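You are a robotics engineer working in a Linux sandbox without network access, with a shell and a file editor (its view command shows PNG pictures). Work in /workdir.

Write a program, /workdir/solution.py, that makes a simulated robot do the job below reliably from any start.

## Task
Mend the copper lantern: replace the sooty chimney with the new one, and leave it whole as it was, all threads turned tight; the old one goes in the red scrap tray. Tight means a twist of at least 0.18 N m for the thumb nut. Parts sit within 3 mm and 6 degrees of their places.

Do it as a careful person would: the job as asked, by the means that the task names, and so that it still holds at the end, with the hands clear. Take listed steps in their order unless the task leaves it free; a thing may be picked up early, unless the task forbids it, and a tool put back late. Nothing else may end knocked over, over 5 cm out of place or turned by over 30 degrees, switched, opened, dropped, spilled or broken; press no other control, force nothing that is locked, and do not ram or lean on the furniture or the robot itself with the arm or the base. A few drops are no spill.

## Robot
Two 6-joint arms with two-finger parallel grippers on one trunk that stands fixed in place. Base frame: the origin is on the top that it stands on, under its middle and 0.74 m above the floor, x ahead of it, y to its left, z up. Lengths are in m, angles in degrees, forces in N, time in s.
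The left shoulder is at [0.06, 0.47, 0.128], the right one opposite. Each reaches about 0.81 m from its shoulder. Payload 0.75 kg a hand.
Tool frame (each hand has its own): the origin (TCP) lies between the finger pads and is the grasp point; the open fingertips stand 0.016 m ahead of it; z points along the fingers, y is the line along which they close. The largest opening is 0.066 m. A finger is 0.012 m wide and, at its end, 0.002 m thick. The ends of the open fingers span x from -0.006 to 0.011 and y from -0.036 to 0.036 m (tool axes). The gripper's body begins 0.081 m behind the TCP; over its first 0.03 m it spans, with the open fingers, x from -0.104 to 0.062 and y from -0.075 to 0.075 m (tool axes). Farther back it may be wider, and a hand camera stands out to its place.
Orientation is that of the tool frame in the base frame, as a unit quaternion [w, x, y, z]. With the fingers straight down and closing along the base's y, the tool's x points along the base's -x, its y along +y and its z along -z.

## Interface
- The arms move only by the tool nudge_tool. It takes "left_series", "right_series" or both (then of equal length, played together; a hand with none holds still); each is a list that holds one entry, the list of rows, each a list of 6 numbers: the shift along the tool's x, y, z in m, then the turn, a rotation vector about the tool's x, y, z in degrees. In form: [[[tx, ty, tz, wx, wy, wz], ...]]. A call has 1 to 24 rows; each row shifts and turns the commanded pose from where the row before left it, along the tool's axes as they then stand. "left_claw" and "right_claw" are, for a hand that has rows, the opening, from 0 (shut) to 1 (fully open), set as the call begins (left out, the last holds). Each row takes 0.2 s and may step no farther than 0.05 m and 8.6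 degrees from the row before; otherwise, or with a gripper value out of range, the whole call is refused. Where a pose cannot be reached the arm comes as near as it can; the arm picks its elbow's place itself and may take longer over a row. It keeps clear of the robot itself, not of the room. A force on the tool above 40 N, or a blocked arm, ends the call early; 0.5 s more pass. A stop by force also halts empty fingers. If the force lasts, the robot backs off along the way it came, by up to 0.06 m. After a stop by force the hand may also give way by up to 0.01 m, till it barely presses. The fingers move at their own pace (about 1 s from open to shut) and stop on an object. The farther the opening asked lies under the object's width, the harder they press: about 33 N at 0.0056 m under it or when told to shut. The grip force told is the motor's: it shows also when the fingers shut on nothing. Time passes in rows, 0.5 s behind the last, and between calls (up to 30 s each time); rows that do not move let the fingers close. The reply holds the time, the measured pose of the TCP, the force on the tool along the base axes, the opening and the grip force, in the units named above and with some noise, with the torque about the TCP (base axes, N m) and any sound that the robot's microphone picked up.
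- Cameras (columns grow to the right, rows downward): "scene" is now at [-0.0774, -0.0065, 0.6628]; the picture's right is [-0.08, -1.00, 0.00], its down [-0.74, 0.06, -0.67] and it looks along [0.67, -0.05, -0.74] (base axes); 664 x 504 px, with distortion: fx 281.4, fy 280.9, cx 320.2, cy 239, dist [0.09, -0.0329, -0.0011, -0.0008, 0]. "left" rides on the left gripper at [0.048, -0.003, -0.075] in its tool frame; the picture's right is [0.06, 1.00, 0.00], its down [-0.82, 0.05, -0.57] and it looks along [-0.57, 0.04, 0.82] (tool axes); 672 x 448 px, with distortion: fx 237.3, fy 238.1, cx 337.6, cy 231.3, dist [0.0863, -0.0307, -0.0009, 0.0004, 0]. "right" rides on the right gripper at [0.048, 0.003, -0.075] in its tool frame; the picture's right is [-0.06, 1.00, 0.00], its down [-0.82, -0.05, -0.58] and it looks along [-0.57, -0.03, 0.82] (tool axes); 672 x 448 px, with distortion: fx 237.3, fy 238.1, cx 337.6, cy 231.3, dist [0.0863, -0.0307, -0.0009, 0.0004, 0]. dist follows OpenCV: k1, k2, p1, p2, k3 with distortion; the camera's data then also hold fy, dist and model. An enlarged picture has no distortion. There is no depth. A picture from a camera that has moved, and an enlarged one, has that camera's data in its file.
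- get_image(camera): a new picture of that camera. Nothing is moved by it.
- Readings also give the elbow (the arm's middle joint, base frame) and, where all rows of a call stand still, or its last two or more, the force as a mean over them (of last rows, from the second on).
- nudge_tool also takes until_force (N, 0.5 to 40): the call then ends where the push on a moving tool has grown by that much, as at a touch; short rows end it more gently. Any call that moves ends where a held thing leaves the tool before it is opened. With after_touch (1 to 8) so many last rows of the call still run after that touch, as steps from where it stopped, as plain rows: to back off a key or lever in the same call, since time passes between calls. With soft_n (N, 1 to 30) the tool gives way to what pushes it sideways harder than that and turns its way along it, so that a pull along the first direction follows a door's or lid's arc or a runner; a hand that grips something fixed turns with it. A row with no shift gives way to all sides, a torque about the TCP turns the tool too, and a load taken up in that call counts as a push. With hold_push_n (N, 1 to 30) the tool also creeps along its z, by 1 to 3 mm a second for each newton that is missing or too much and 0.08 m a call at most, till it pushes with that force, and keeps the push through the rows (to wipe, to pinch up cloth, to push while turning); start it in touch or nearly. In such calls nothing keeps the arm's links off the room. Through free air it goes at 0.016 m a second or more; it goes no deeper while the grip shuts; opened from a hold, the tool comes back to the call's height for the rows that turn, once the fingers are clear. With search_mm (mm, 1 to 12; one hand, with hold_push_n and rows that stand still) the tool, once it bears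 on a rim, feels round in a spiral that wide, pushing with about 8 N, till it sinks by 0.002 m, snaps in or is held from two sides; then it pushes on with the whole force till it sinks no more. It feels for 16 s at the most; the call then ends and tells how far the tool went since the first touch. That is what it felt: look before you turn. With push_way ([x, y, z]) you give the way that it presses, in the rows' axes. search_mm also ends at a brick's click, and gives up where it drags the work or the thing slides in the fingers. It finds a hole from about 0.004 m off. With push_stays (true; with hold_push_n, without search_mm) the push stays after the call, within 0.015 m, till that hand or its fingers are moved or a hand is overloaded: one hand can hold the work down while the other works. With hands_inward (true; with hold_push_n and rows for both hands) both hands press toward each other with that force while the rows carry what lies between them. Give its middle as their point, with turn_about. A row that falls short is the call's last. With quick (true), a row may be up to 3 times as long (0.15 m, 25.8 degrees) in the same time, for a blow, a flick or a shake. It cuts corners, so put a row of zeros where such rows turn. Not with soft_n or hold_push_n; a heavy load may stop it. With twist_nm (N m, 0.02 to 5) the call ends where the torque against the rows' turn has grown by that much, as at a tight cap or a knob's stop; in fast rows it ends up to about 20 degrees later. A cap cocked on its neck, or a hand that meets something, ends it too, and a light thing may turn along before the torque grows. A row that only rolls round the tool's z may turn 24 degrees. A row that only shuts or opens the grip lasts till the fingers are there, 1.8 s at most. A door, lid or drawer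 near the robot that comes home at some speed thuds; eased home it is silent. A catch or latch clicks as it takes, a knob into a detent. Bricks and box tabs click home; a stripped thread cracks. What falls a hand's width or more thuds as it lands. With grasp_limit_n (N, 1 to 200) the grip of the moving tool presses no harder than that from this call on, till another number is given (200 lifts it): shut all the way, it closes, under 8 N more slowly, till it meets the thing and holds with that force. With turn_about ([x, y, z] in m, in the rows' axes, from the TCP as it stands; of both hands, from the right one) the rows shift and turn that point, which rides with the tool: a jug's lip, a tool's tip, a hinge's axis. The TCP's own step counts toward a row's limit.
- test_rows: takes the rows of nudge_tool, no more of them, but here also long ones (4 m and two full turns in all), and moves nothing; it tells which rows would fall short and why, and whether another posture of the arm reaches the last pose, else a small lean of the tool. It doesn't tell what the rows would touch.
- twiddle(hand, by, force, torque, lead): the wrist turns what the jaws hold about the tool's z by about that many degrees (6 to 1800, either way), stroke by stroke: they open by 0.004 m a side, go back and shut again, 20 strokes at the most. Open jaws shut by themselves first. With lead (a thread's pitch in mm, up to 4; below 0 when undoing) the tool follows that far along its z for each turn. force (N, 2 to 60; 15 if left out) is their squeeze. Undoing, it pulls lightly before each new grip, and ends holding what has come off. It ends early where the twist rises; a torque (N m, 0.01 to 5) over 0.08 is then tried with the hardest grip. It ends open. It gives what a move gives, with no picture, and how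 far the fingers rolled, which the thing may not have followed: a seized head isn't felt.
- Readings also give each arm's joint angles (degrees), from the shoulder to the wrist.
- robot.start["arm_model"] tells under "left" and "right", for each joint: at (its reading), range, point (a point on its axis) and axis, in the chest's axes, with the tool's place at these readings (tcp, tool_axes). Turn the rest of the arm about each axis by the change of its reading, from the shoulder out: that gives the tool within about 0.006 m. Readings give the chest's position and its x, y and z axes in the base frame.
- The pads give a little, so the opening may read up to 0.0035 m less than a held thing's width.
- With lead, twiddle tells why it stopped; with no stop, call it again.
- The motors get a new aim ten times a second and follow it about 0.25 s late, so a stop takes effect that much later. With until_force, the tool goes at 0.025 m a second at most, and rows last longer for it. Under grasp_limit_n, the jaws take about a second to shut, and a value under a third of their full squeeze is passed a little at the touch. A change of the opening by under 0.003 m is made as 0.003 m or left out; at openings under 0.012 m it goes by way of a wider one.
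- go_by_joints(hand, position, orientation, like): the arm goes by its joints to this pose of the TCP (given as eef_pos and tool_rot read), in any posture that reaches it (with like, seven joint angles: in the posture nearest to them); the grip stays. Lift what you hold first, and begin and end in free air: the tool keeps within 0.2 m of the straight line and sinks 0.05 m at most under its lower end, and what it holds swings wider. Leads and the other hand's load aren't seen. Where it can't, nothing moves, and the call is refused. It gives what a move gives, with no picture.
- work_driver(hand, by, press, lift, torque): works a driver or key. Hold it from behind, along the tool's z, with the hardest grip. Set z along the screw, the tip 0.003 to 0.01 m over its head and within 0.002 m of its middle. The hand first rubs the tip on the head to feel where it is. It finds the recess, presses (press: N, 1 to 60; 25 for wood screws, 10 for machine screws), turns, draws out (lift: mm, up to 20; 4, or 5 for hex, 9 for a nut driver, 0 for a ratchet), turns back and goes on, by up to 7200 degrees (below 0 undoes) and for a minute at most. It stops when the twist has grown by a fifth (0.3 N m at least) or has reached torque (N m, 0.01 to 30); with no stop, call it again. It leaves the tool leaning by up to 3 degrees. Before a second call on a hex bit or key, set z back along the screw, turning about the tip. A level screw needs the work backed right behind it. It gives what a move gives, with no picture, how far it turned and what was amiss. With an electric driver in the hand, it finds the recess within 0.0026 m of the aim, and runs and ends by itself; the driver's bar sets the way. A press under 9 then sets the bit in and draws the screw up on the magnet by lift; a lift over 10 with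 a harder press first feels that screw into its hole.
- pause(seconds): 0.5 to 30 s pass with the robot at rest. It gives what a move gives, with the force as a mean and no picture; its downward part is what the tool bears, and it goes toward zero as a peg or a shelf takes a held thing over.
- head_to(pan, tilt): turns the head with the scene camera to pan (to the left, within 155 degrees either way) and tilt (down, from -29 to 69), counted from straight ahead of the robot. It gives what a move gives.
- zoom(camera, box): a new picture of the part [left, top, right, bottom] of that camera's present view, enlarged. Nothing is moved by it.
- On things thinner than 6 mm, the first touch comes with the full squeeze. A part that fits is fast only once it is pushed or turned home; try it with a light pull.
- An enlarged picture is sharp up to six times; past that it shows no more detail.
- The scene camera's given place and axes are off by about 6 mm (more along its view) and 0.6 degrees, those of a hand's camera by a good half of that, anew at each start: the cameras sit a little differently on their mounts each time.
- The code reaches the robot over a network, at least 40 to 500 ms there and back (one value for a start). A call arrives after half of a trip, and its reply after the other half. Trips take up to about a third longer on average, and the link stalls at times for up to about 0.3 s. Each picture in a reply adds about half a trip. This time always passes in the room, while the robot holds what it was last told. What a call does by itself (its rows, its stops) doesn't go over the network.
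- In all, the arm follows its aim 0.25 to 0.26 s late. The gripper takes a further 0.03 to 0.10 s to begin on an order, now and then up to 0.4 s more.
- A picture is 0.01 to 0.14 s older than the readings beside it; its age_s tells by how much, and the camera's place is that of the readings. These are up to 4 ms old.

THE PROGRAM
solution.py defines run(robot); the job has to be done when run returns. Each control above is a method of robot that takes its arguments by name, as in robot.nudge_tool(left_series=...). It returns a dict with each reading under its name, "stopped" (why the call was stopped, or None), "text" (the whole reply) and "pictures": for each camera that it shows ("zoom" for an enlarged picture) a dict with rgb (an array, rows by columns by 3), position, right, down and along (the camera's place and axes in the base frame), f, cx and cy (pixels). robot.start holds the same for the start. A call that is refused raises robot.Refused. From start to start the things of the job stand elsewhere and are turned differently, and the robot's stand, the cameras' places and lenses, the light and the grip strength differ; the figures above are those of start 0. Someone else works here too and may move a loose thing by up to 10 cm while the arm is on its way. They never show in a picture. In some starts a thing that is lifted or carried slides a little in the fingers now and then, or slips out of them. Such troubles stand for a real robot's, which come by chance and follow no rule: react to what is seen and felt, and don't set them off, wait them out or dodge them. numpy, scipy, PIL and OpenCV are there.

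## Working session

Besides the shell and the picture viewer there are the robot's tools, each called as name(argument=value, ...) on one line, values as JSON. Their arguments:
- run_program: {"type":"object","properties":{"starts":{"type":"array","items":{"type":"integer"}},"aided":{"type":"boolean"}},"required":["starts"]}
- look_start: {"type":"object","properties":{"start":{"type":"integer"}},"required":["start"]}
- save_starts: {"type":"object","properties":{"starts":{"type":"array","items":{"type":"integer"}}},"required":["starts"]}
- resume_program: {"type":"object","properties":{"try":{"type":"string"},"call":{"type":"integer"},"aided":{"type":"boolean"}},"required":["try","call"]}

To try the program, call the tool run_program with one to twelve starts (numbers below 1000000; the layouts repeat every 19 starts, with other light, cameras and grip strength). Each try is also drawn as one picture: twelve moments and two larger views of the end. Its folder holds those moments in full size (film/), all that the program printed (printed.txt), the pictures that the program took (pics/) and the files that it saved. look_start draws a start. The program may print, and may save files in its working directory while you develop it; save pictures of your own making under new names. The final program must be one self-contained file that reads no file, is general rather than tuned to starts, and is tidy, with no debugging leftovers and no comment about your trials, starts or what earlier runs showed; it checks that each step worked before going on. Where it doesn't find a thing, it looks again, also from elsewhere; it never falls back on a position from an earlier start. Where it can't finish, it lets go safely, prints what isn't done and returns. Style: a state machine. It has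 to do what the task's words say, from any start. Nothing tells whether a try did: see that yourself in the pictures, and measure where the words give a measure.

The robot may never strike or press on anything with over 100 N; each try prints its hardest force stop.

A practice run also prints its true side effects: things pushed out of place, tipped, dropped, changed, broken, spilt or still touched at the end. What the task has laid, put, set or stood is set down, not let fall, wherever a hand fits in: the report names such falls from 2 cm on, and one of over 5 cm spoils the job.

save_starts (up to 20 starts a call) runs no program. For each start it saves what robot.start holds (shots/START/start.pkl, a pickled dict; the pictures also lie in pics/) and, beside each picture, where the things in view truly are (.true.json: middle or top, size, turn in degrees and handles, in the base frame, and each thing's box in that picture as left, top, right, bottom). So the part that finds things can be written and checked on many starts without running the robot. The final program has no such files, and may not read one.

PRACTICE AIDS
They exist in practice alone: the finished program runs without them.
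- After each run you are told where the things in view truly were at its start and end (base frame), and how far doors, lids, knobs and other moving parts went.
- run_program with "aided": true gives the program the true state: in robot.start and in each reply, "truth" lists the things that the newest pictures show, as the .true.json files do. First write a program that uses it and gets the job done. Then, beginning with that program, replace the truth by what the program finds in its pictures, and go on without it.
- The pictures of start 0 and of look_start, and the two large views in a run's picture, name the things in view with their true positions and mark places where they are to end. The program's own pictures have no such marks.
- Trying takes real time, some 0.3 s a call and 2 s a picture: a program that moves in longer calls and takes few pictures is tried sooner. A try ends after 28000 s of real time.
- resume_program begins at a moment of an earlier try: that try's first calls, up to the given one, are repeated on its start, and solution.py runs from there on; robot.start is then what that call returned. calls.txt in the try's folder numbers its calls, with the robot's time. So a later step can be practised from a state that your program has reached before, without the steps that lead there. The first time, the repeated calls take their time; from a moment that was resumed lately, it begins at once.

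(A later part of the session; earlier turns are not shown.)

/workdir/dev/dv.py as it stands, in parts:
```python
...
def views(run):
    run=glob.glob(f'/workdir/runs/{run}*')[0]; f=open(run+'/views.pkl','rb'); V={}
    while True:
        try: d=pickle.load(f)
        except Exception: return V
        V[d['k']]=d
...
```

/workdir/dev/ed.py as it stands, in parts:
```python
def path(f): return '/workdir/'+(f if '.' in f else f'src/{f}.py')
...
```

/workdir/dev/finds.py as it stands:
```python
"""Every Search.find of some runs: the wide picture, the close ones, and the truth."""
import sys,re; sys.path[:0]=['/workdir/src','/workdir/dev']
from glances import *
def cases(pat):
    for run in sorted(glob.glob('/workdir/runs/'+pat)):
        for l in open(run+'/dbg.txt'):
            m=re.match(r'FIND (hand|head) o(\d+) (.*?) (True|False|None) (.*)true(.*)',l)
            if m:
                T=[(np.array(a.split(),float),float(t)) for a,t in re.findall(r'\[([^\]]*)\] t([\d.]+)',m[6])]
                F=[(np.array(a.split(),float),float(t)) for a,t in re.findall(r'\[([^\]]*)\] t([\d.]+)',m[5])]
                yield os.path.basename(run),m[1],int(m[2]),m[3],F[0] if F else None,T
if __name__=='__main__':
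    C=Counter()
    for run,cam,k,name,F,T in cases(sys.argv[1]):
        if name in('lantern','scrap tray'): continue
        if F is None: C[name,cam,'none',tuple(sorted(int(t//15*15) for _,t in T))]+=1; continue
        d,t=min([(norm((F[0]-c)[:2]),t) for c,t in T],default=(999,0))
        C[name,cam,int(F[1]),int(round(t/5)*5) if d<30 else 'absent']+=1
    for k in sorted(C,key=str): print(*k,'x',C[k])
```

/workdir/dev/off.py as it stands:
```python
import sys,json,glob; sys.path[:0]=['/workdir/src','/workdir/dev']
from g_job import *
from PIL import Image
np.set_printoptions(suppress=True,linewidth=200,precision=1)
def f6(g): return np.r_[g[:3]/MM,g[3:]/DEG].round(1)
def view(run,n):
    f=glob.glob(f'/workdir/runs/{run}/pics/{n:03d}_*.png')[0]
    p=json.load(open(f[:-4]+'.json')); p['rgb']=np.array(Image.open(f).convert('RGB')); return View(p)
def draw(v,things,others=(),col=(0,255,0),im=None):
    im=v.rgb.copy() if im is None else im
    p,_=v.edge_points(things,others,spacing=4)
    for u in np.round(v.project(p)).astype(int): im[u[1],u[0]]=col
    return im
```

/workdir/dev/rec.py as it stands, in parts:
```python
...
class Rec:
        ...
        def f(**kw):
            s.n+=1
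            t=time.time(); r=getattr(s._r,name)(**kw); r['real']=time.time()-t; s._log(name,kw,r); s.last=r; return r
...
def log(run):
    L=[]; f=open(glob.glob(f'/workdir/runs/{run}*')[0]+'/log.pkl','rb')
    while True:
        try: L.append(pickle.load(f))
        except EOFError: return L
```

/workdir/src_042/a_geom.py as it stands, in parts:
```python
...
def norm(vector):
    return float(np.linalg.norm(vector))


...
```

View /workdir/v/a.png

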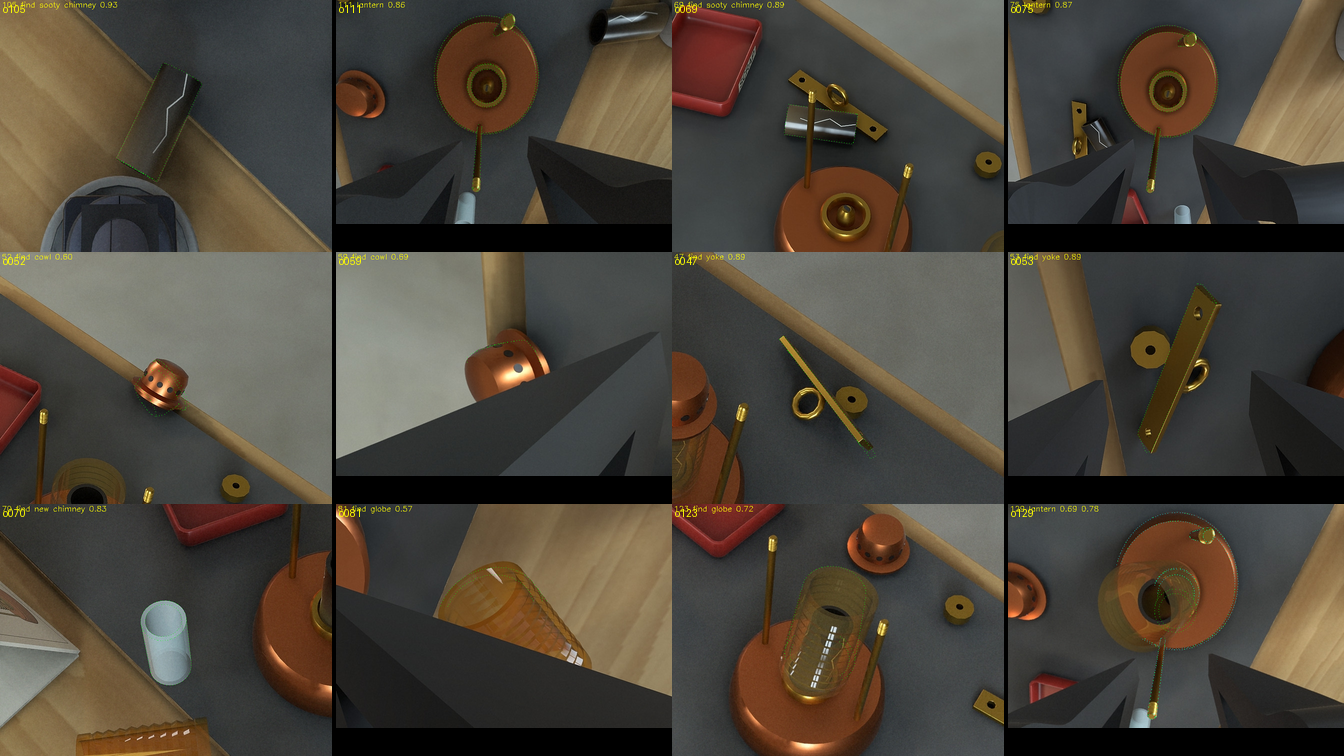

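```bash
cd /workdir && cat dev/mkset.py dev/evs.py | cut -c1-260; python - <<'E'
import sys; sys.path[:0]=['dev']
import rec
L=rec.log('042_start136')
for n,kw,r in L[::-1]:
    if r.get('truth'):
        t=r['truth']; t=t['things'] if isinstance(t,dict) else t
        for x in t[:3]: print(x)
        break
E
```

```text
"""Collects the finds of some runs as offline cases."""
from finds import *
import dv
out=[]; cache={}; done=set()
for run,cam,k,name,F,T in cases(sys.argv[1]):
    if name in('lantern','scrap tray') or not T: continue
    if run not in cache:
        R='/workdir/runs/'+run; cache={run:(dv.views(run),*pictures(R),sorted(int(os.path.basename(f)[:-3]) for f in glob.glob(R+'/*.st')))}; seen=[]
    V,L,P,ST=cache[run]; d=V.get(k)
    if d is None or not d['tag'].startswith('find '+name): continue
    n=d['call']; zs=[m for m in sorted(P) if m<=n and 'box' in P[m][0]]
    want='scene' if cam=='head' else 'right'
    if not zs or zs[-1]!=n or P[n][0]['camera']!=want or (run,k) in done: continue
    done.add((run,k)); wide=n
    while wide-1 in zs and P[wide-1][0]['camera']==want: wide-=1
    if abs(json.load(open(P[wide][3][:-3]+'json'))['f']-P[wide][1]['f'])>.2: print('skip',run,k); continue
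    pose_=d['fits'][-1]['pose']
    key=(cam,name,str([((c/4).round(),t) for c,t in T]),str((pose_[:3,3]*30).round()),F and tuple((F[0][:2]/30).round()))
    if key in seen: continue
    seen.append(key)
    J=U(open(f'/workdir/runs/{run}/{max([s for s in ST if s<=n] or ST[:1])}.st','rb')).load()
    close=[]
    for m in sorted(P):
        if m>wide:
            if m!=(close or [wide])[-1]+1 or P[m][0]['camera']!=want: break
            close.append(m)
    pic=lambda m:(P[m][1],P[m][3])
    out.append(dict(run=run,cam=cam,k=k,name=name,F=F,T=T,pose=pose_,wide=pic(wide),close=[pic(m) for m in close],others=d['fits'][-1]['others'],board=J.world.board,tray=J.world.tray.local))
pickle.dump(out,open(sys.argv[2],'wb')); print(len(out),Counter((c['name'],c['cam']) for c in out))
"""Replays Search.find on the offline cases. args: set [filter words] ; env V=1 draws the wrong ones, A=1 lists all."""
from finds import *
import dv,time
def view(pf,T):
    p=dict(pf[0]); p['rgb']=np.array(Image.open(pf[1]).convert('RGB')); v=View(p); v.pose=T; return v
class Cam:
    def __init__(s,c): s.c=c; s.wide=None
    def picture(s,points,margin):
        c=s.c
        if s.wide is None: s.wide=s.last=view(c['wide'],c['pose']); return s.wide
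        for pf in c['close']:
            v=view(pf,c['pose'])
            if v.shows(points,25).all(): s.last=v; return v
        w=s.wide; px=w.project(np.vstack([points+margin*e for e in np.vstack([np.eye(3),-np.eye(3)])]))
        k=min(2.8,*(w.size/np.ptp(px,axis=0))); o=(px.min(0)+px.max(0))/2*k-w.size/2
        p=dict(c['wide'][0],rgb=cv2.warpAffine(w.rgb,np.array([[k,0,-o[0]],[0,k,-o[1]]]),tuple(w.size),flags=cv2.INTER_CUBIC),f=w.f*k,cx=w.centre[0]*k-o[0],cy=w.centre[1]*k-o[1])
        s.last=v=View(p); v.pose=c['pose']; return v
def setup(c):
    W=World(); W.board=c['board']; W.tray.put(c['tray'])
    part=next(p for p in W.parts if p.name==c['name']); part.put(None)
    others=[(eval(n),T) for n,T in c['others']]; W.shapes=lambda without=():others
    cam=Cam(c); return W,part,cam,Search(W,cam),others
def fold(name,t): return min(t,180-t) if 'chimney' in name or name=='globe' else t
def one(ic):
    i,c=ic; tag=f"#{i}# {c['run'][2:].replace('_start','s')} o{c['k']} {c['cam']} {c['name']}"
    if not all(any(w in tag for w in ws.split(',')) for ws in sys.argv[2:]): return None
    W,part,cam,S,others=setup(c); S.cover=[(MAST,np.eye(4))]*(c['cam']=='hand'); t0=time.process_time(); r=S.find(part); dt=time.process_time()-t0; im=None
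    if r:
        m=apply(part.pose,part.shape.middle)/MM; d,t,z=min((norm((m-p)[:2]),t,p[2]) for p,t in c['T']); f=tilt(part.pose)/DEG
        res='absent' if d>35 else 'ok' if abs(fold(c['name'],f)-fold(c['name'],t))<(9 if c['cam']=='hand' else 20) and part.fallen==(fold(c['name'],t)>9) else 'wrong'
        txt=f"got {f:.0f} true {t:.0f} d {d:.0f} dz {m[2]-z:.0f}"
    else: res,txt='none' if min(p[2] for p,t in c['T'])>-9 else 'ok',str([(p.astype(int).tolist(),int(t)) for p,t in c['T']])+(' (was found)' if c['F'] else '')
    if res!='ok' or os.environ.get('A'):
        im=dv.draw(cam.last,[(part.shape,part.pose)],others) if r else cam.last.rgb.copy()
        if r:
            px=cam.last.project(part.points); mid=(px.min(0)+px.max(0))/2; h=max(np.ptp(px,axis=0).max()*.8,50); im=cv2.getRectSubPix(im,(int(2*h),)*2,tuple(mid.round()+.5))
        im=cv2.resize(im,(250,250),interpolation=cv2.INTER_AREA if len(im)>250 else cv2.INTER_NEAREST); cv2.putText(im,f"{i} {c['cam']} {res} {txt[:16]}",(3,14),0,0.42,(255,255,0),1)
    return c,tag,res,txt,dt,im
if __name__=='__main__':
    from multiprocessing import Pool
    cv2.setNumThreads(1); C=Counter(); ims=[]; D={}
    for c,tag,res,txt,dt,im in filter(None,Pool(2).map(one,list(enumerate(pickle.load(open(f'/workdir/v/{sys.argv[1]}.pkl','rb')))),2)):
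        C[c['name'],c['cam'],res]+=1; D.setdefault((c['name'],c['cam']),[]).append(dt)
        if im is not None: print(tag,res,txt); ims.append(im)
    for k in sorted(D): print(*k,{x[2]:C[x] for x in C if x[:2]==k},'cpu',round(np.mean(D[k]),1),round(max(D[k]),1))
    if ims: dv.sheet(ims[:24],min(6,len(ims)))
{'name': 'new chimney', 'centre': [0.232, 0.058, 0.046], 'size': [0.032, 0.03, 0.072], 'yaw': 8.0, 'tilt': 0, 'foot_top_z': [0.01, 0.082]}
{'name': 'ribbed amber globe', 'centre': [0.146, 0.069, 0.028], 'size': [0.058, 0.058, 0.09], 'yaw': -171.0, 'tilt': 90, 'foot_top_z': [-0.007, 0.063]}
{'name': 'copper cowl', 'centre': [0.185, -0.229, 0.03], 'size': [0.059, 0.059, 0.04], 'yaw': 30.0, 'tilt': 0, 'foot_top_z': [0.01, 0.05]}
```

```bash
cd /workdir && python dev/mkset.py 042 v/set42.pkl 2>&1 | tail -3; time V=1 python dev/evs.py set42 2>&1 | cut -c1-170 | tail -60
```

```text
0 Counter()
real	0m0.518s
user	0m0.655s
sys	0m0.065s
```

```bash
cd /workdir && cat dev/finds.py | cut -c1-240
```

```text
"""Every Search.find of some runs: the wide picture, the close ones, and the truth."""
import sys,re; sys.path[:0]=['/workdir/src','/workdir/dev']
from glances import *
def cases(pat):
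    for run in sorted(glob.glob('/workdir/runs/'+pat)):
        for l in open(run+'/dbg.txt'):
            m=re.match(r'FIND (hand|head) o(\d+) (.*?) (True|False|None) (.*)true(.*)',l)
            if m:
                T=[(np.array(a.split(),float),float(t)) for a,t in re.findall(r'\[([^\]]*)\] t([\d.]+)',m[6])]
                F=[(np.array(a.split(),float),float(t)) for a,t in re.findall(r'\[([^\]]*)\] t([\d.]+)',m[5])]
                yield os.path.basename(run),m[1],int(m[2]),m[3],F[0] if F else None,T
if __name__=='__main__':
    C=Counter()
    for run,cam,k,name,F,T in cases(sys.argv[1]):
        if name in('lantern','scrap tray'): continue
        if F is None: C[name,cam,'none',tuple(sorted(int(t//15*15) for _,t in T))]+=1; continue
        d,t=min([(norm((F[0]-c)[:2]),t) for c,t in T],default=(999,0))
        C[name,cam,int(F[1]),int(round(t/5)*5) if d<30 else 'absent']+=1
    for k in sorted(C,key=str): print(*k,'x',C[k])
```

```bash
cd /workdir && python dev/mkset.py '042*' v/set42.pkl 2>&1 | tail -3; time V=1 python dev/evs.py set42 2>&1 | cut -c1-170 | tail -60
```

```text
175 Counter({('thumb nut', 'head'): 31, ('cowl', 'hand'): 27, ('new chimney', 'head'): 21, ('thumb nut', 'hand'): 21, ('globe', 'hand'): 20, ('yoke', 'head'): 12, ('globe', 'head'): 10, ('cowl', 'head'): 10, ('new chimney', 'hand'): 9, ('sooty chimney', 'head'): 8, ('yoke', 'hand'): 5, ('sooty chimney', 'hand'): 1})
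#43# 2s131 o167 hand cowl none [([455, -172, 29], 38)]
#44# 2s131 o168 hand cowl none [([455, -172, 29], 38)]
#45# 2s131 o172 hand cowl absent got 114 true 38 d 516 dz -1
#46# 2s131 o187 hand cowl wrong got 110 true 38 d 3 dz -4
#47# 2s131 o189 hand cowl none [([455, -172, 29], 38)]
#49# 2s131 o231 hand cowl absent got 113 true 38 d 509 dz 2
#50# 2s131 o238 hand cowl none [([455, -172, 29], 38)]
#52# 2s131 o274 head cowl none [([455, -172, 29], 38)]
#56# 2s131 o281 hand cowl absent got 115 true 38 d 507 dz 5
#74# 2s133 o87 head yoke wrong got 106 true 0 d 8 dz -11
#78# 2s133 o133 hand cowl absent got 160 true 110 d 1855 dz 739
#104# 2s136 o53 hand yoke wrong got 0 true 127 d 23 dz 7
#105# 2s136 o54 head yoke wrong got 103 true 127 d 11 dz -4
#106# 2s136 o58 head yoke wrong got 106 true 127 d 13 dz -5
#108# 2s136 o81 hand globe none [([146, 69, 28], 90)]
#109# 2s136 o82 hand yoke wrong got 114 true 127 d 12 dz -4
#110# 2s136 o126 hand globe none [([146, 69, 28], 90)]
#111# 2s136 o127 hand yoke wrong got 113 true 127 d 5 dz -4
#112# 2s136 o133 head yoke none [([333, -198, 21], 127)] (was found)
#113# 2s136 o135 head thumb nut absent got 180 true 0 d 36 dz -0
#114# 2s136 o139 hand yoke wrong got 0 true 127 d 16 dz 7
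#116# 2s136 o141 hand globe none [([146, 69, 28], 90)]
#118# 2s137 o7 hand new chimney none [([400, 71, 46], 0)]
#121# 2s137 o56 hand thumb nut absent got 56 true 0 d 278 dz 2
#122# 2s137 o58 hand thumb nut none [([60, -355, 10], 38), ([325, -219, 18], 0)]
#123# 2s137 o60 hand thumb nut absent got 38 true 0 d 386 dz 3
#126# 2s137 o70 hand thumb nut none [([60, -355, 10], 38), ([325, -219, 18], 0)]
#127# 2s137 o71 hand thumb nut none [([60, -355, 10], 38), ([325, -219, 18], 0)]
#129# 2s137 o83 hand thumb nut none [([60, -355, 10], 38), ([325, -219, 18], 0)]
#130# 2s137 o84 hand thumb nut absent got 38 true 0 d 389 dz 2
#131# 2s137 o111 hand thumb nut absent got 56 true 0 d 279 dz 3
#141# 2s139 o80 head cowl wrong got 0 true 177 d 8 dz -1
#142# 2s139 o81 head yoke wrong got 105 true 0 d 9 dz -10
#151# 2s139 o123 head globe wrong got 0 true 14 d 32 dz -43
#152# 2s139 o131 hand globe absent got 51 true 14 d 52 dz -39
#153# 2s139 o139 head globe wrong got 0 true 14 d 20 dz -43
#154# 2s139 o152 head globe wrong got 57 true 0 d 28 dz -34
#155# 2s139 o159 hand globe none [([255, -71, 93], 0)]
#156# 2s139 o163 hand globe none [([255, -71, 93], 0)]
#158# 2s139 o166 hand globe none [([255, -71, 93], 0)]
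#159# 2s139 o173 head globe wrong got 54 true 0 d 31 dz -35
#160# 2s139 o181 hand globe absent got 54 true 0 d 43 dz -30
#161# 2s139 o182 hand globe none [([255, -70, 93], 0)]
#162# 2s139 o183 hand globe absent got 51 true 0 d 238 dz -33
#163# 2s139 o184 hand globe none [([255, -70, 93], 0)]
#165# 2s139 o189 hand globe none [([255, -70, 93], 0)]
#166# 2s139 o190 hand globe absent got 52 true 0 d 84 dz -36
#167# 2s139 o192 hand globe none [([255, -70, 93], 0)]
cowl hand {'none': 13, 'absent': 6, 'wrong': 2, 'ok': 6} cpu 6.6 19.8
cowl head {'ok': 6, 'none': 3, 'wrong': 1} cpu 2.9 4.2
globe hand {'ok': 6, 'none': 10, 'absent': 4} cpu 5.1 16.6
globe head {'wrong': 5, 'ok': 5} cpu 4.3 6.0
new chimney hand {'ok': 8, 'none': 1} cpu 1.7 3.5
new chimney head {'ok': 21} cpu 1.4 1.8
sooty chimney hand {'ok': 1} cpu 3.4 3.4
sooty chimney head {'ok': 8} cpu 2.6 5.4
thumb nut hand {'ok': 13, 'absent': 4, 'none': 4} cpu 2.5 3.7
thumb nut head {'ok': 30, 'absent': 1} cpu 2.4 4.7
yoke hand {'ok': 1, 'wrong': 4} cpu 1.0 1.3
yoke head {'wrong': 5, 'ok': 6, 'none': 1} cpu 0.9 2.7
real	4m47.240s
user	9m26.211s
sys	0m1.361s
```

```bash
cd /workdir && cat dev/dv.py | cut -c1-200; cat > dev/seekset.py <<'E'
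"""Pairs of head and hand pictures of the lantern from surveys, in the foot's frame, with the truth."""
import sys,os,pickle; sys.path[:0]=['/workdir/dev']
from off import *
import dv,rec
out=[]
for run in sorted(glob.glob('/workdir/runs/'+sys.argv[1])):
    run=os.path.basename(run); V=dv.views(run); L=rec.log(run); seen=set()
    for k,d in V.items():
        if not d['tag'].startswith('find lantern'): continue
        nxt=[V[j] for j in range(k+1,k+16) if j in V and V[j]['tag'].startswith('lantern')]
        if len(nxt)<2 or nxt[1]['k']!=nxt[0]['k']+1: continue
        t=L[d['call']][2].get('truth'); t=t['things'] if isinstance(t,dict) else t
        def item(d,last):
            F=[f for f in d['fits'] if f['things'][0][0]=='FOOT']; f=F[-1] if last else max(F,key=lambda f:f['share'])
            return dict(png=d['png'],f=d['f'],centre=d['centre'],pose=inv(f['M']@f['things'][0][1])@f['pose'],others=[(n,inv(f['M']@f['things'][0][1])@T) for n,T in f['others']]),f['M']@f['things'][0][1]
        a,F=item(d,False); b,F=item(nxt[0],True)
        ft=[x for x in t if x['name']=='lantern foot']; c=np.array(ft[0]['centre'][:2]) if ft else F[:2,3]
        on=sorted((x['name'].split()[-1] if 'chimney' not in x['name'] else 'chimney',round(x['centre'][2]*1000),round(norm(x['centre'][:2]-c)*1000),x['tilt']) for x in t if 'centre' in x and x['centre'][2]>.07 and norm(x['centre'][:2]-c)<.07 and 'foot' not in x['name'])
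        key=str([(n,z//3) for n,z,r,t in on])
        if key in seen: continue
        seen.add(key); out.append(dict(run=run,k=k,head=a,hand=b,on=on)); print(len(out)-1,run,k,on)
pickle.dump(out,open(sys.argv[2],'wb'))
E
python dev/seekset.py '042*' v/seek42.pkl | cut -c1-200
```

```text
import sys; sys.path[:0]=['/workdir/src','/workdir/dev']
from c_vision import *
import rec,time
from PIL import Image, ImageDraw
np.set_printoptions(suppress=True,linewidth=200,precision=2)
def rd(d,h):
    q=d[h+'_tool_rot']; return pose(d[h+'_eef_pos'],Rotation.from_quat([q[1],q[2],q[3],q[0]]).as_matrix())
def draw(v,things,others=(),text='',img=None,col=(0,255,0)):
    im=v.rgb.copy() if img is None else img
    p,_=v.edge_points(things,others,spacing=4)
    for u in np.round(v.project(p)).astype(int): im[u[1],u[0]]=col
    if text: cv2.putText(im,text,(3,14),0,0.5,(255,255,0),1)
    return im
def sheet(ims,cols=2,sc=1,fn='/workdir/v/a.png'):
    ims=[cv2.resize(i,None,fx=sc,fy=sc,interpolation=cv2.INTER_AREA) if sc!=1 else i for i in ims]
    h=max(i.shape[0] for i in ims); w=max(i.shape[1] for i in ims)
    W=np.zeros((h*((len(ims)+cols-1)//cols),w*cols,3),np.uint8)
    for k,i in enumerate(ims): W[h*(k//cols):h*(k//cols)+i.shape[0],w*(k%cols):w*(k%cols)+i.shape[1]]=i
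    Image.fromarray(W).save(fn)
import pickle,glob
def views(run):
    run=glob.glob(f'/workdir/runs/{run}*')[0]; f=open(run+'/views.pkl','rb'); V={}
    while True:
        try: d=pickle.load(f)
        except Exception: return V
        V[d['k']]=d
def mk(d,i=-1,moved=True):
    F=d['fits'][i]; P=inv(F['M'])@F['pose'] if moved else F['pose']
    return View(dict(rgb=cv2.imdecode(d['png'],1),f=d['f'],cx=d['centre'][0],cy=d['centre'][1],position=P[:3,3],right=P[:3,0],down=P[:3,1],along=P[:3,2]))
0 042_start130 1 [('chimney', 84, 2, 0), ('cowl', 152, 2, 0), ('globe', 93, 2, 0), ('nut', 184, 49, 0), ('nut', 184, 52, 0), ('yoke', 189, 2, 0)]
1 042_start130 22 [('chimney', 84, 2, 0), ('cowl', 152, 2, 0), ('globe', 93, 2, 0), ('nut', 184, 52, 0), ('yoke', 189, 2, 0)]
2 042_start130 71 [('chimney', 84, 2, 0)]
3 042_start130 102 []
4 042_start131 1 [('chimney', 84, 5, 0), ('cowl', 152, 5, 0), ('globe', 93, 5, 0), ('nut', 184, 45, 0), ('nut', 184, 56, 0), ('yoke', 189, 5, 0)]
5 042_start131 49 [('chimney', 84, 6, 0), ('globe', 93, 6, 0)]
6 042_start131 106 [('chimney', 84, 4, 0)]
7 042_start132 1 [('chimney', 84, 3, 0), ('cowl', 152, 3, 0), ('globe', 93, 3, 0), ('nut', 184, 48, 0), ('nut', 184, 53, 0), ('yoke', 189, 3, 0)]
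8 042_start132 48 [('chimney', 84, 4, 0), ('globe', 93, 4, 0)]
9 042_start133 1 [('chimney', 84, 5, 0), ('cowl', 152, 5, 0), ('globe', 93, 5, 0), ('nut', 184, 49, 0), ('nut', 184, 51, 0), ('yoke', 189, 5, 0)]
10 042_start133 29 [('chimney', 84, 5, 0), ('cowl', 152, 5, 0), ('globe', 93, 5, 0), ('nut', 184, 48, 0), ('yoke', 189, 5, 0)]
11 042_start133 84 [('chimney', 84, 6, 0), ('globe', 93, 5, 0)]
12 042_start135 1 [('chimney', 84, 17, 0), ('cowl', 152, 17, 0), ('globe', 93, 17, 0), ('nut', 184, 48, 0), ('nut', 184, 57, 0), ('yoke', 189, 17, 0)]
13 042_start135 66 []
14 042_start136 1 [('chimney', 84, 7, 0), ('cowl', 152, 7, 0), ('globe', 93, 7, 0), ('nut', 184, 44, 0), ('nut', 184, 57, 0), ('yoke', 189, 7, 0)]
15 042_start136 44 [('chimney', 84, 9, 0), ('cowl', 152, 8, 0), ('globe', 93, 8, 0)]
16 042_start136 68 [('chimney', 84, 7, 0)]
17 042_start137 1 [('chimney', 84, 12, 0), ('cowl', 152, 12, 0), ('globe', 93, 12, 0), ('nut', 184, 46, 0), ('nut', 184, 56, 0), ('yoke', 189, 12, 0)]
18 042_start137 47 [('chimney', 84, 12, 0), ('cowl', 152, 12, 0), ('globe', 93, 12, 0), ('yoke', 191, 12, 8)]
19 042_start139 1 [('chimney', 84, 7, 0), ('cowl', 152, 7, 0), ('globe', 93, 7, 0), ('nut', 184, 43, 0), ('nut', 184, 57, 0), ('yoke', 189, 7, 0)]
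20 042_start139 22 [('chimney', 84, 6, 0), ('cowl', 152, 6, 0), ('globe', 93, 6, 0), ('nut', 184, 44, 0), ('yoke', 189, 6, 0)]
21 042_start139 77 [('chimney', 84, 10, 0), ('globe', 93, 8, 0)]
22 042_start139 119 [('chimney', 87, 10, 12), ('globe', 98, 20, 14)]
23 042_start139 220 []
```

```bash
cd /workdir; ls; wc -l src/*.py; cat dev/limit; head -c 600 solution.py
```

```text
build.py
built_040.py
dev
full.py
gr.sh
gremlin.py
gremlin2.py
ins.sh
last.sh
lg.sh
mont.py
ov.sh
pics
runs
shots
solution.py
src
src_022
src_029
src_031
src_032
src_035
src_036
src_037
src_038
src_039
src_042
start0
t.py
tab.py
tr.sh
tw.sh
v
yk.sh
yoke_test.py
    92 src/a_geom.py
   129 src/b_shapes.py
   194 src/c_vision.py
   229 src/d_arm.py
   262 src/e_world.py
   662 src/f_hand.py
   453 src/g_job.py
  2021 total
1500
import sys; sys.path[:0]=['/workdir/dev']
from h import *
G=dict(doom=None,n=0)
def picked(A,r,part,grasp):
    lo,hi={NUT:(52,75),YOKE:(8,90)}.get(part.shape,(8,75))
    G['doom']=G['rng'].uniform(lo,hi)*MM if A.held and not part.fallen and G['rng'].random()<(.1 if G.get('last') is part else G['p'].get(part.shape,.6)) else None
wrapm(Hand,'pick_up',picked)
follow=Arm.follow
def spoil(A,track,**o):
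    if A.held and G['doom'] is not None and traceback.extract_stack()[-2].name=='sweep':
        P=np.array([(A.chain.forward(j)@A.held.local)[:2,3] for j in [A.joints]+list(track)]); d=np.linalg.no
```

```bash
cd /workdir; cat src/e_world.py
```

```text
from d_arm import *
# ----------------------------------------------------------------------------
# What is where
# ----------------------------------------------------------------------------

BOARD_TOP, TRAY_FLOOR = 10 * MM, 4 * MM
SEEN, FALLEN = 0.57, 6 * DEG
PINCH = pose([3 * MM, 0, 14 * MM])

# Colours as a View's tones less those of the grey board: the middle, and how far they spread.
COPPER = (-0.1, 0.80, 0.72), (0.90, 0.25, 0.25)
RED = (-0.2, 1.12, 0.48), (0.80, 0.40, 0.17)
BRASS = (0.0, 0.33, 0.87), (0.90, 0.20, 0.30)
AMBER = (0.05, 0.32, 0.70), (0.35, 0.26, 0.27)
GLASS = (0.8, -0.14, -0.08), (0.35, 0.14, 0.12)
SOOT = (-0.85, 0.28, 0.22), (0.95, 0.34, 0.24)


class Part:
    """A thing on the board.

    A lantern part has a seat on the foot, with play mm to the sides; it is guided over the last entry mm down to that
    and is clear of it lift mm higher. Fallen over, it may rest at one of slopes (degrees). grips tells how high on it
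    it is gripped and how wide it is there (mm): when it stands, and when it has fallen.
    """

    doubted, fallen, yaw = False, False, 0.0

    def __init__(self, name, shape, colour, seat=(0, 0), play=0, entry=0, lift=0, slopes=(), grips=(), squeeze=15, round_=True):
        self.name, self.shape, self.colour, self.squeeze, self.round = name, shape, colour, squeeze, round_
        self.seat = pose([seat[0] * MM, 0, seat[1] * MM])
        self.play, self.entry, self.lift = play * MM, entry * MM, lift * MM
        self.slopes, self.grips = np.radians(slopes), np.array(grips) * MM
        self.base, self.local = None, None

    @property
    def grip(self):
        return self.grips[int(self.fallen), 0]

    @property
    def width(self):
        return self.grips[int(self.fallen), 1]

    @property
    def opening(self):
        return min(max(self.width + 13 * MM, 30 * MM), WIDEST)

    @property
    def known(self):
        return self.local is not None and (self.base is None or self.base.known)

    @property
    def pose(self):
        return self.local if self.base is None else self.base.pose @ self.local

    @property
    def points(self):
        return apply(self.pose, self.shape.points)

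    @property
    def askew(self):
        """Whether a part on the lantern lies beside its seat or across it."""
        miss = gap(self.seat, self.local)
        return norm(miss[:2]) > 5 * MM or not self.round and abs(wrap(miss[5], np.pi)) > 8 * DEG

    def put(self, local, base=None):
        """Notes that the part has this pose on base (the foot or a hand) or stands free."""
        self.local, self.base, self.doubted = local, base, False
        if local is not None and not isinstance(base, Arm):
            self.yaw, self.fallen = bearing(local[:3, 0]), base is None and tilt(local) > FALLEN

    def off_end(self, angle):
        """An angle from the part's top, or from its nearer end if it is a tube, which stands on either."""
        return min(angle, np.pi - angle) if self.shape in TUBES else angle

    def nearest_seat(self):
        """The pose on the foot that is nearest to the noted one, of those that the part can have in its seat."""
        miss = gap(self.seat, self.local)
        if self.shape is NUT:
            return self.seat @ upright(miss[2] * UP, miss[5])
        return shifted(self.seat, np.clip(miss[:3], -self.play, self.play) * FLAT)

    def grasp(self, yaw, lean):
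        """The tool's pose in the part's frame."""
        return pose([0, 0, self.grip], fingers_down(yaw, lean)) @ pose([0, 0, 10 * MM * np.sin(lean) ** 2]) @ inv(PINCH)

    def rests(self):
        """The poses in which the part can rest on a level top, a tube also leaning, with its middle over the origin."""
        hinge, slopes = np.eye(3)[int(self.round)], [0, *self.slopes] + [55 * DEG, 72 * DEG] * (self.shape in TUBES)
        return [self.shape.resting(rot(UP * (self.yaw + turn * DEG)) @ rot(hinge * slope)) for slope in slopes
                for turn in ([0] if self.round and np.sin(slope) < 0.1 else range(-90, 270 if slope else 90, 15))]


class World:
    def __init__(self):
        self.board = None
        self.foot = Part("lantern", FOOT, COPPER, grips=[(60, 5.4)], squeeze=60, round_=False)
        self.tray = Part("scrap tray", TRAY, RED, round_=False)
        self.new, self.old = (Part(name, CHIMNEY, colour, (0, 38), play=3, entry=10, lift=26,
                                   slopes=[90], grips=[(58, 30), (36, 30)])
                              for name, colour in (("new chimney", GLASS), ("sooty chimney", SOOT)))
        self.globe = Part("globe", GLOBE, AMBER, (0, 38), play=2, entry=10, lift=72,
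                          slopes=[90], grips=[(70, 57), (45, 57)])
        self.cowl = Part("cowl", COWL, COPPER, (0, 122), play=3.5, entry=6, lift=6,
                         slopes=[110, 170], grips=[(20, 44), (9, 58)])
        self.yoke = Part("yoke", YOKE, BRASS, (0, 162), entry=16, lift=16,
                         slopes=[105], grips=[(3, 20), (20, 31)], squeeze=25, round_=False)
        self.nuts = [Part("thumb nut", NUT, BRASS, (x, 167), entry=11, lift=11,
                          slopes=[38, 90, 180], grips=[(7, 25), (10, 25)], squeeze=25) for x in (-ROD_X, ROD_X)]
        self.parts = [self.foot, self.tray, self.new, self.old, self.globe, self.cowl, self.yoke] + self.nuts
        for part in self.parts[3:]:
            part.put(part.seat, self.foot)

    def group(self, base):
        """A thing with all that stands on it."""
        return [base] + [part for part in self.parts if part.base is base]

    def shapes(self, without=()):
        return [(part.shape, part.pose) for part in self.parts if part.known and part not in without]

    def inset(self, place):
        """How far a place lies within the board's edges."""
        return (BOARD_SIZE / 2 - abs(apply(inv(self.board), place)[..., :2])).min(-1)

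    def level(self, place):
        """The height at which a thing rests at that place."""
        return BOARD_TOP + TRAY_FLOOR if self.in_tray(place) else BOARD_TOP * (self.inset(place) > -10 * MM)

    def in_tray(self, place):
        return self.tray.known and np.all(abs(apply(inv(self.tray.pose), place)[:2]) < TRAY.points.max(0)[:2] - 8 * MM)

    @property
    def scrapped(self):
        return self.old.known and self.old.base is None and self.in_tray(apply(self.old.pose, CHIMNEY.middle))


def clearance(movers, obstacles, floor=BOARD_TOP - 6 * MM):
    """The least distance between two lists of (shape, pose), and from the first down to the floor."""
    least = FAR
    for shape, T in movers:
        middle = apply(T, shape.middle)
        least = min(least, (shape.points @ T[2, :3]).min() + T[2, 3] - floor)
        for other, U in obstacles:
            if norm(apply(U, other.middle) - middle) < shape.radius + other.radius + least:
                least = min(least, other.distance(apply(inv(U) @ T, shape.points)),
                            shape.distance(apply(inv(T) @ U, other.points)))
    return least


def ground_plan(things):
    """A search tree of the places over which these things, a list of (shape, pose), stand."""
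    points = np.vstack([apply(T, shape.points) for shape, T in things])
    return cKDTree(points[points[:, 2] < 0.22, :2])


def levelled(T, motion):
    """The pose T, moved only by the level shift and the turn about the vertical that are in motion."""
    return upright([*(motion @ T)[:2, 3], T[2, 3]], rotvec(motion)[2]) @ pose(axes=T)


def find_board(view):
    """The pose of the board: the grey oblong with the most wood around it, or None."""
    pitch = 5 * MM
    places = (grid(1.2, 1.6, pitch) + [0.35, 0, BOARD_TOP]).reshape(241, 321, 3)
    warmth = cv2.remap(view.tones[..., 2].copy(), view.project(places).astype(np.float32), None, cv2.INTER_LINEAR)
    cells = grid(0.76, 0.76, pitch)
    found = []
    for yaw in np.arange(0, 180, 2) * DEG:
        inset = (BOARD_SIZE / 2 - abs(cells @ rot(UP * yaw))[:, :2]).min(1).reshape(153, 153)
        inside, around = (inset > 0) & (inset < 40 * MM), (inset < 0) & (inset > -20 * MM)
        score = cv2.filter2D(warmth, -1, around / around.sum() - inside / inside.sum(), borderType=cv2.BORDER_CONSTANT)
        found.append((score.max(), upright(places.reshape(-1, 3)[score.argmax()], yaw)))
    score, board = max(found, key=lambda f: f[0])
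    return board if score > 0.12 else None


class Search:
    """Looks over the whole board with one camera."""

    def __init__(self, world, camera, cover=()):
        self.world, self.camera, self.cover = world, camera, list(cover)
        self.view = camera.picture(apply(world.board, BOARD.points), 70 * MM)
        self.tones = self.view.tones - self.view.tone_at(apply(world.board, grid(*BOARD_SIZE * 0.9, 20 * MM)))

    def patches(self, part, others):
        """Where the part's colour shows, and where other things would hide it."""
        middle, spread = part.colour
        hidden = self.view.silhouette([thing for thing in others if thing[0] is not TRAY or part.colour is COPPER])
        return ((((self.tones - middle) / spread) ** 2).sum(2) < 1).astype(np.uint8) * (1 - hidden), hidden

    def misses(self, part):
        """Whether the part's place is in plain view and the part is not there."""
        coloured, hidden = self.patches(part, self.world.shapes(without=[part]) + self.cover)
        inside = self.view.silhouette([(part.shape, part.pose)])
        if (inside * hidden).sum() >= 0.4 * inside.sum() or not self.view.shows(part.points).all():
            return False
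        score, T = self.view.match((coloured + 0.3 * hidden).astype(np.float32), part.shape, part.pose)
        return score < 0.2 or norm(gap(part.pose, T)[:2]) > 20 * MM

    def guesses(self, part, others):
        """Poses in which the part would explain a patch of its colour, with how well; the best first."""
        view = self.view
        coloured, hidden = self.patches(part, others)
        likeness = (coloured + 0.3 * hidden).astype(np.float32)
        height = BOARD_TOP + min(part.shape.middle[2], 30 * MM)
        places = []
        for mask in (coloured * view.silhouette([(BOARD, self.world.board)]), coloured):
            _, _, stats, centres = cv2.connectedComponentsWithStats(cv2.morphologyEx(mask, cv2.MORPH_OPEN, np.ones((3, 3))))
            for place in view.on_level(centres[1 + np.argsort(-stats[1:, cv2.CC_STAT_AREA])[:6]], height):
                if self.world.inset(place) > -0.12 and all(norm(place - other) > 10 * MM for other in places):
                    places.append(place)
        found = [view.match(likeness, part.shape, shifted(rest, place * FLAT + self.world.level(place) * UP))
                 for place in places for rest in part.rests()]
        return sorted((f for f in found if f[0] > 0.25), key=lambda f: -f[0])

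    def fit(self, view, part, T, level):
        """Fits a part, with what shows on it, from the pose T, keeping it level or not.

        Gives the weight of the edges found, which is less for an unlikely pose, their share, and the pose.
        """
        group = self.world.group(part)
        shown = [(part.shape, T)] + [(p.shape, T @ p.local) for p in group[1:] if p.shape is not CHIMNEY]
        others = self.world.shapes(without=group) + self.cover
        turns = [0.3 * DEG, 0.3 * DEG, 0 if part.round else 8 * DEG] if level else [8 * DEG] * 3
        search, tries = (20 * MM, 2) if part.colour is SOOT else (8 * MM, 1)
        spread = [search, search, 4 * MM if part.entry else 0] + turns
        motion, share = view.fit(shown, others, pose(apply(T, part.shape.middle)), spread, search, tries + 3 * (level and part.round))
        weight = (share - 0.35) * len(view.edge_points([(shape, motion @ U) for shape, U in shown], others)[0])
        if level or tilt(T) < FALLEN and not self.propped(part, motion @ T, others):
            return weight * (1.3 if level else 0.8), share, levelled(T, motion)
        unrest = min(abs(part.slopes - tilt(motion @ T)).min(), 17 * DEG)
        return weight * (1 - unrest) * (tilt(motion @ T) > FALLEN), share, motion @ T

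    def propped(self, part, T, others):
        """Whether a part in that pose is tipped up, with another thing or the board's edge there to rest on."""
        on_edge = abs(self.world.inset(T[:3, 3])) < 0.8 * part.shape.radius
        return tilt(T) > FALLEN and (tilt(T) > 3 * FALLEN or on_edge or clearance([(part.shape, T)], others, -FAR * 2) < 4 * MM)

    def find(self, part):
        """Notes where the part is and gives True, if it is in sight. A known part is only sought near where it was."""
        guesses = self.guesses(part, self.world.shapes(without=self.world.group(part)) + self.cover)
        if part.known:
            guesses = [(score, T) for score, T in guesses if norm(gap(part.pose, T)[:2]) < 0.15] + [(0.25, part.pose)] * part.fallen
        for _ in range(3):
            if not guesses:
                break
            best, place = guesses[0]
            ray = unit(apply(place, part.shape.middle) - self.view.pose[:3, 3])
            here = [norm(np.cross(ray, apply(T - place, part.shape.middle))) < 25 * MM for _, T in guesses]
            view = self.camera.picture(apply(place, part.shape.points), 25 * MM)
            starts = [T for (score, T), near in zip(guesses, here) if near and score > 0.7 * best]
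            fits = [self.fit(view, part, T, True) for T in starts if np.sin(tilt(T)) < 0.001]
            fits += [self.fit(view, part, T, False) for T in starts if len(part.slopes)]
            weight, share, T = max(fits, key=lambda fit: fit[0])
            if part.shape is FOOT:
                turned = (upright(T[:3, 3], part.yaw + turn * DEG) for turn in range(-90, 90, 6))
                weight, share, T = max((self.fit(view, part, guess, True) for guess in turned), key=lambda fit: fit[1])
            if weight > 17 and share > SEEN - 0.1 * (part.colour in (GLASS, AMBER) and best > 0.45):
                part.put(T)
                return True
            guesses = [guess for guess, near in zip(guesses, here) if not near]
        return False
```

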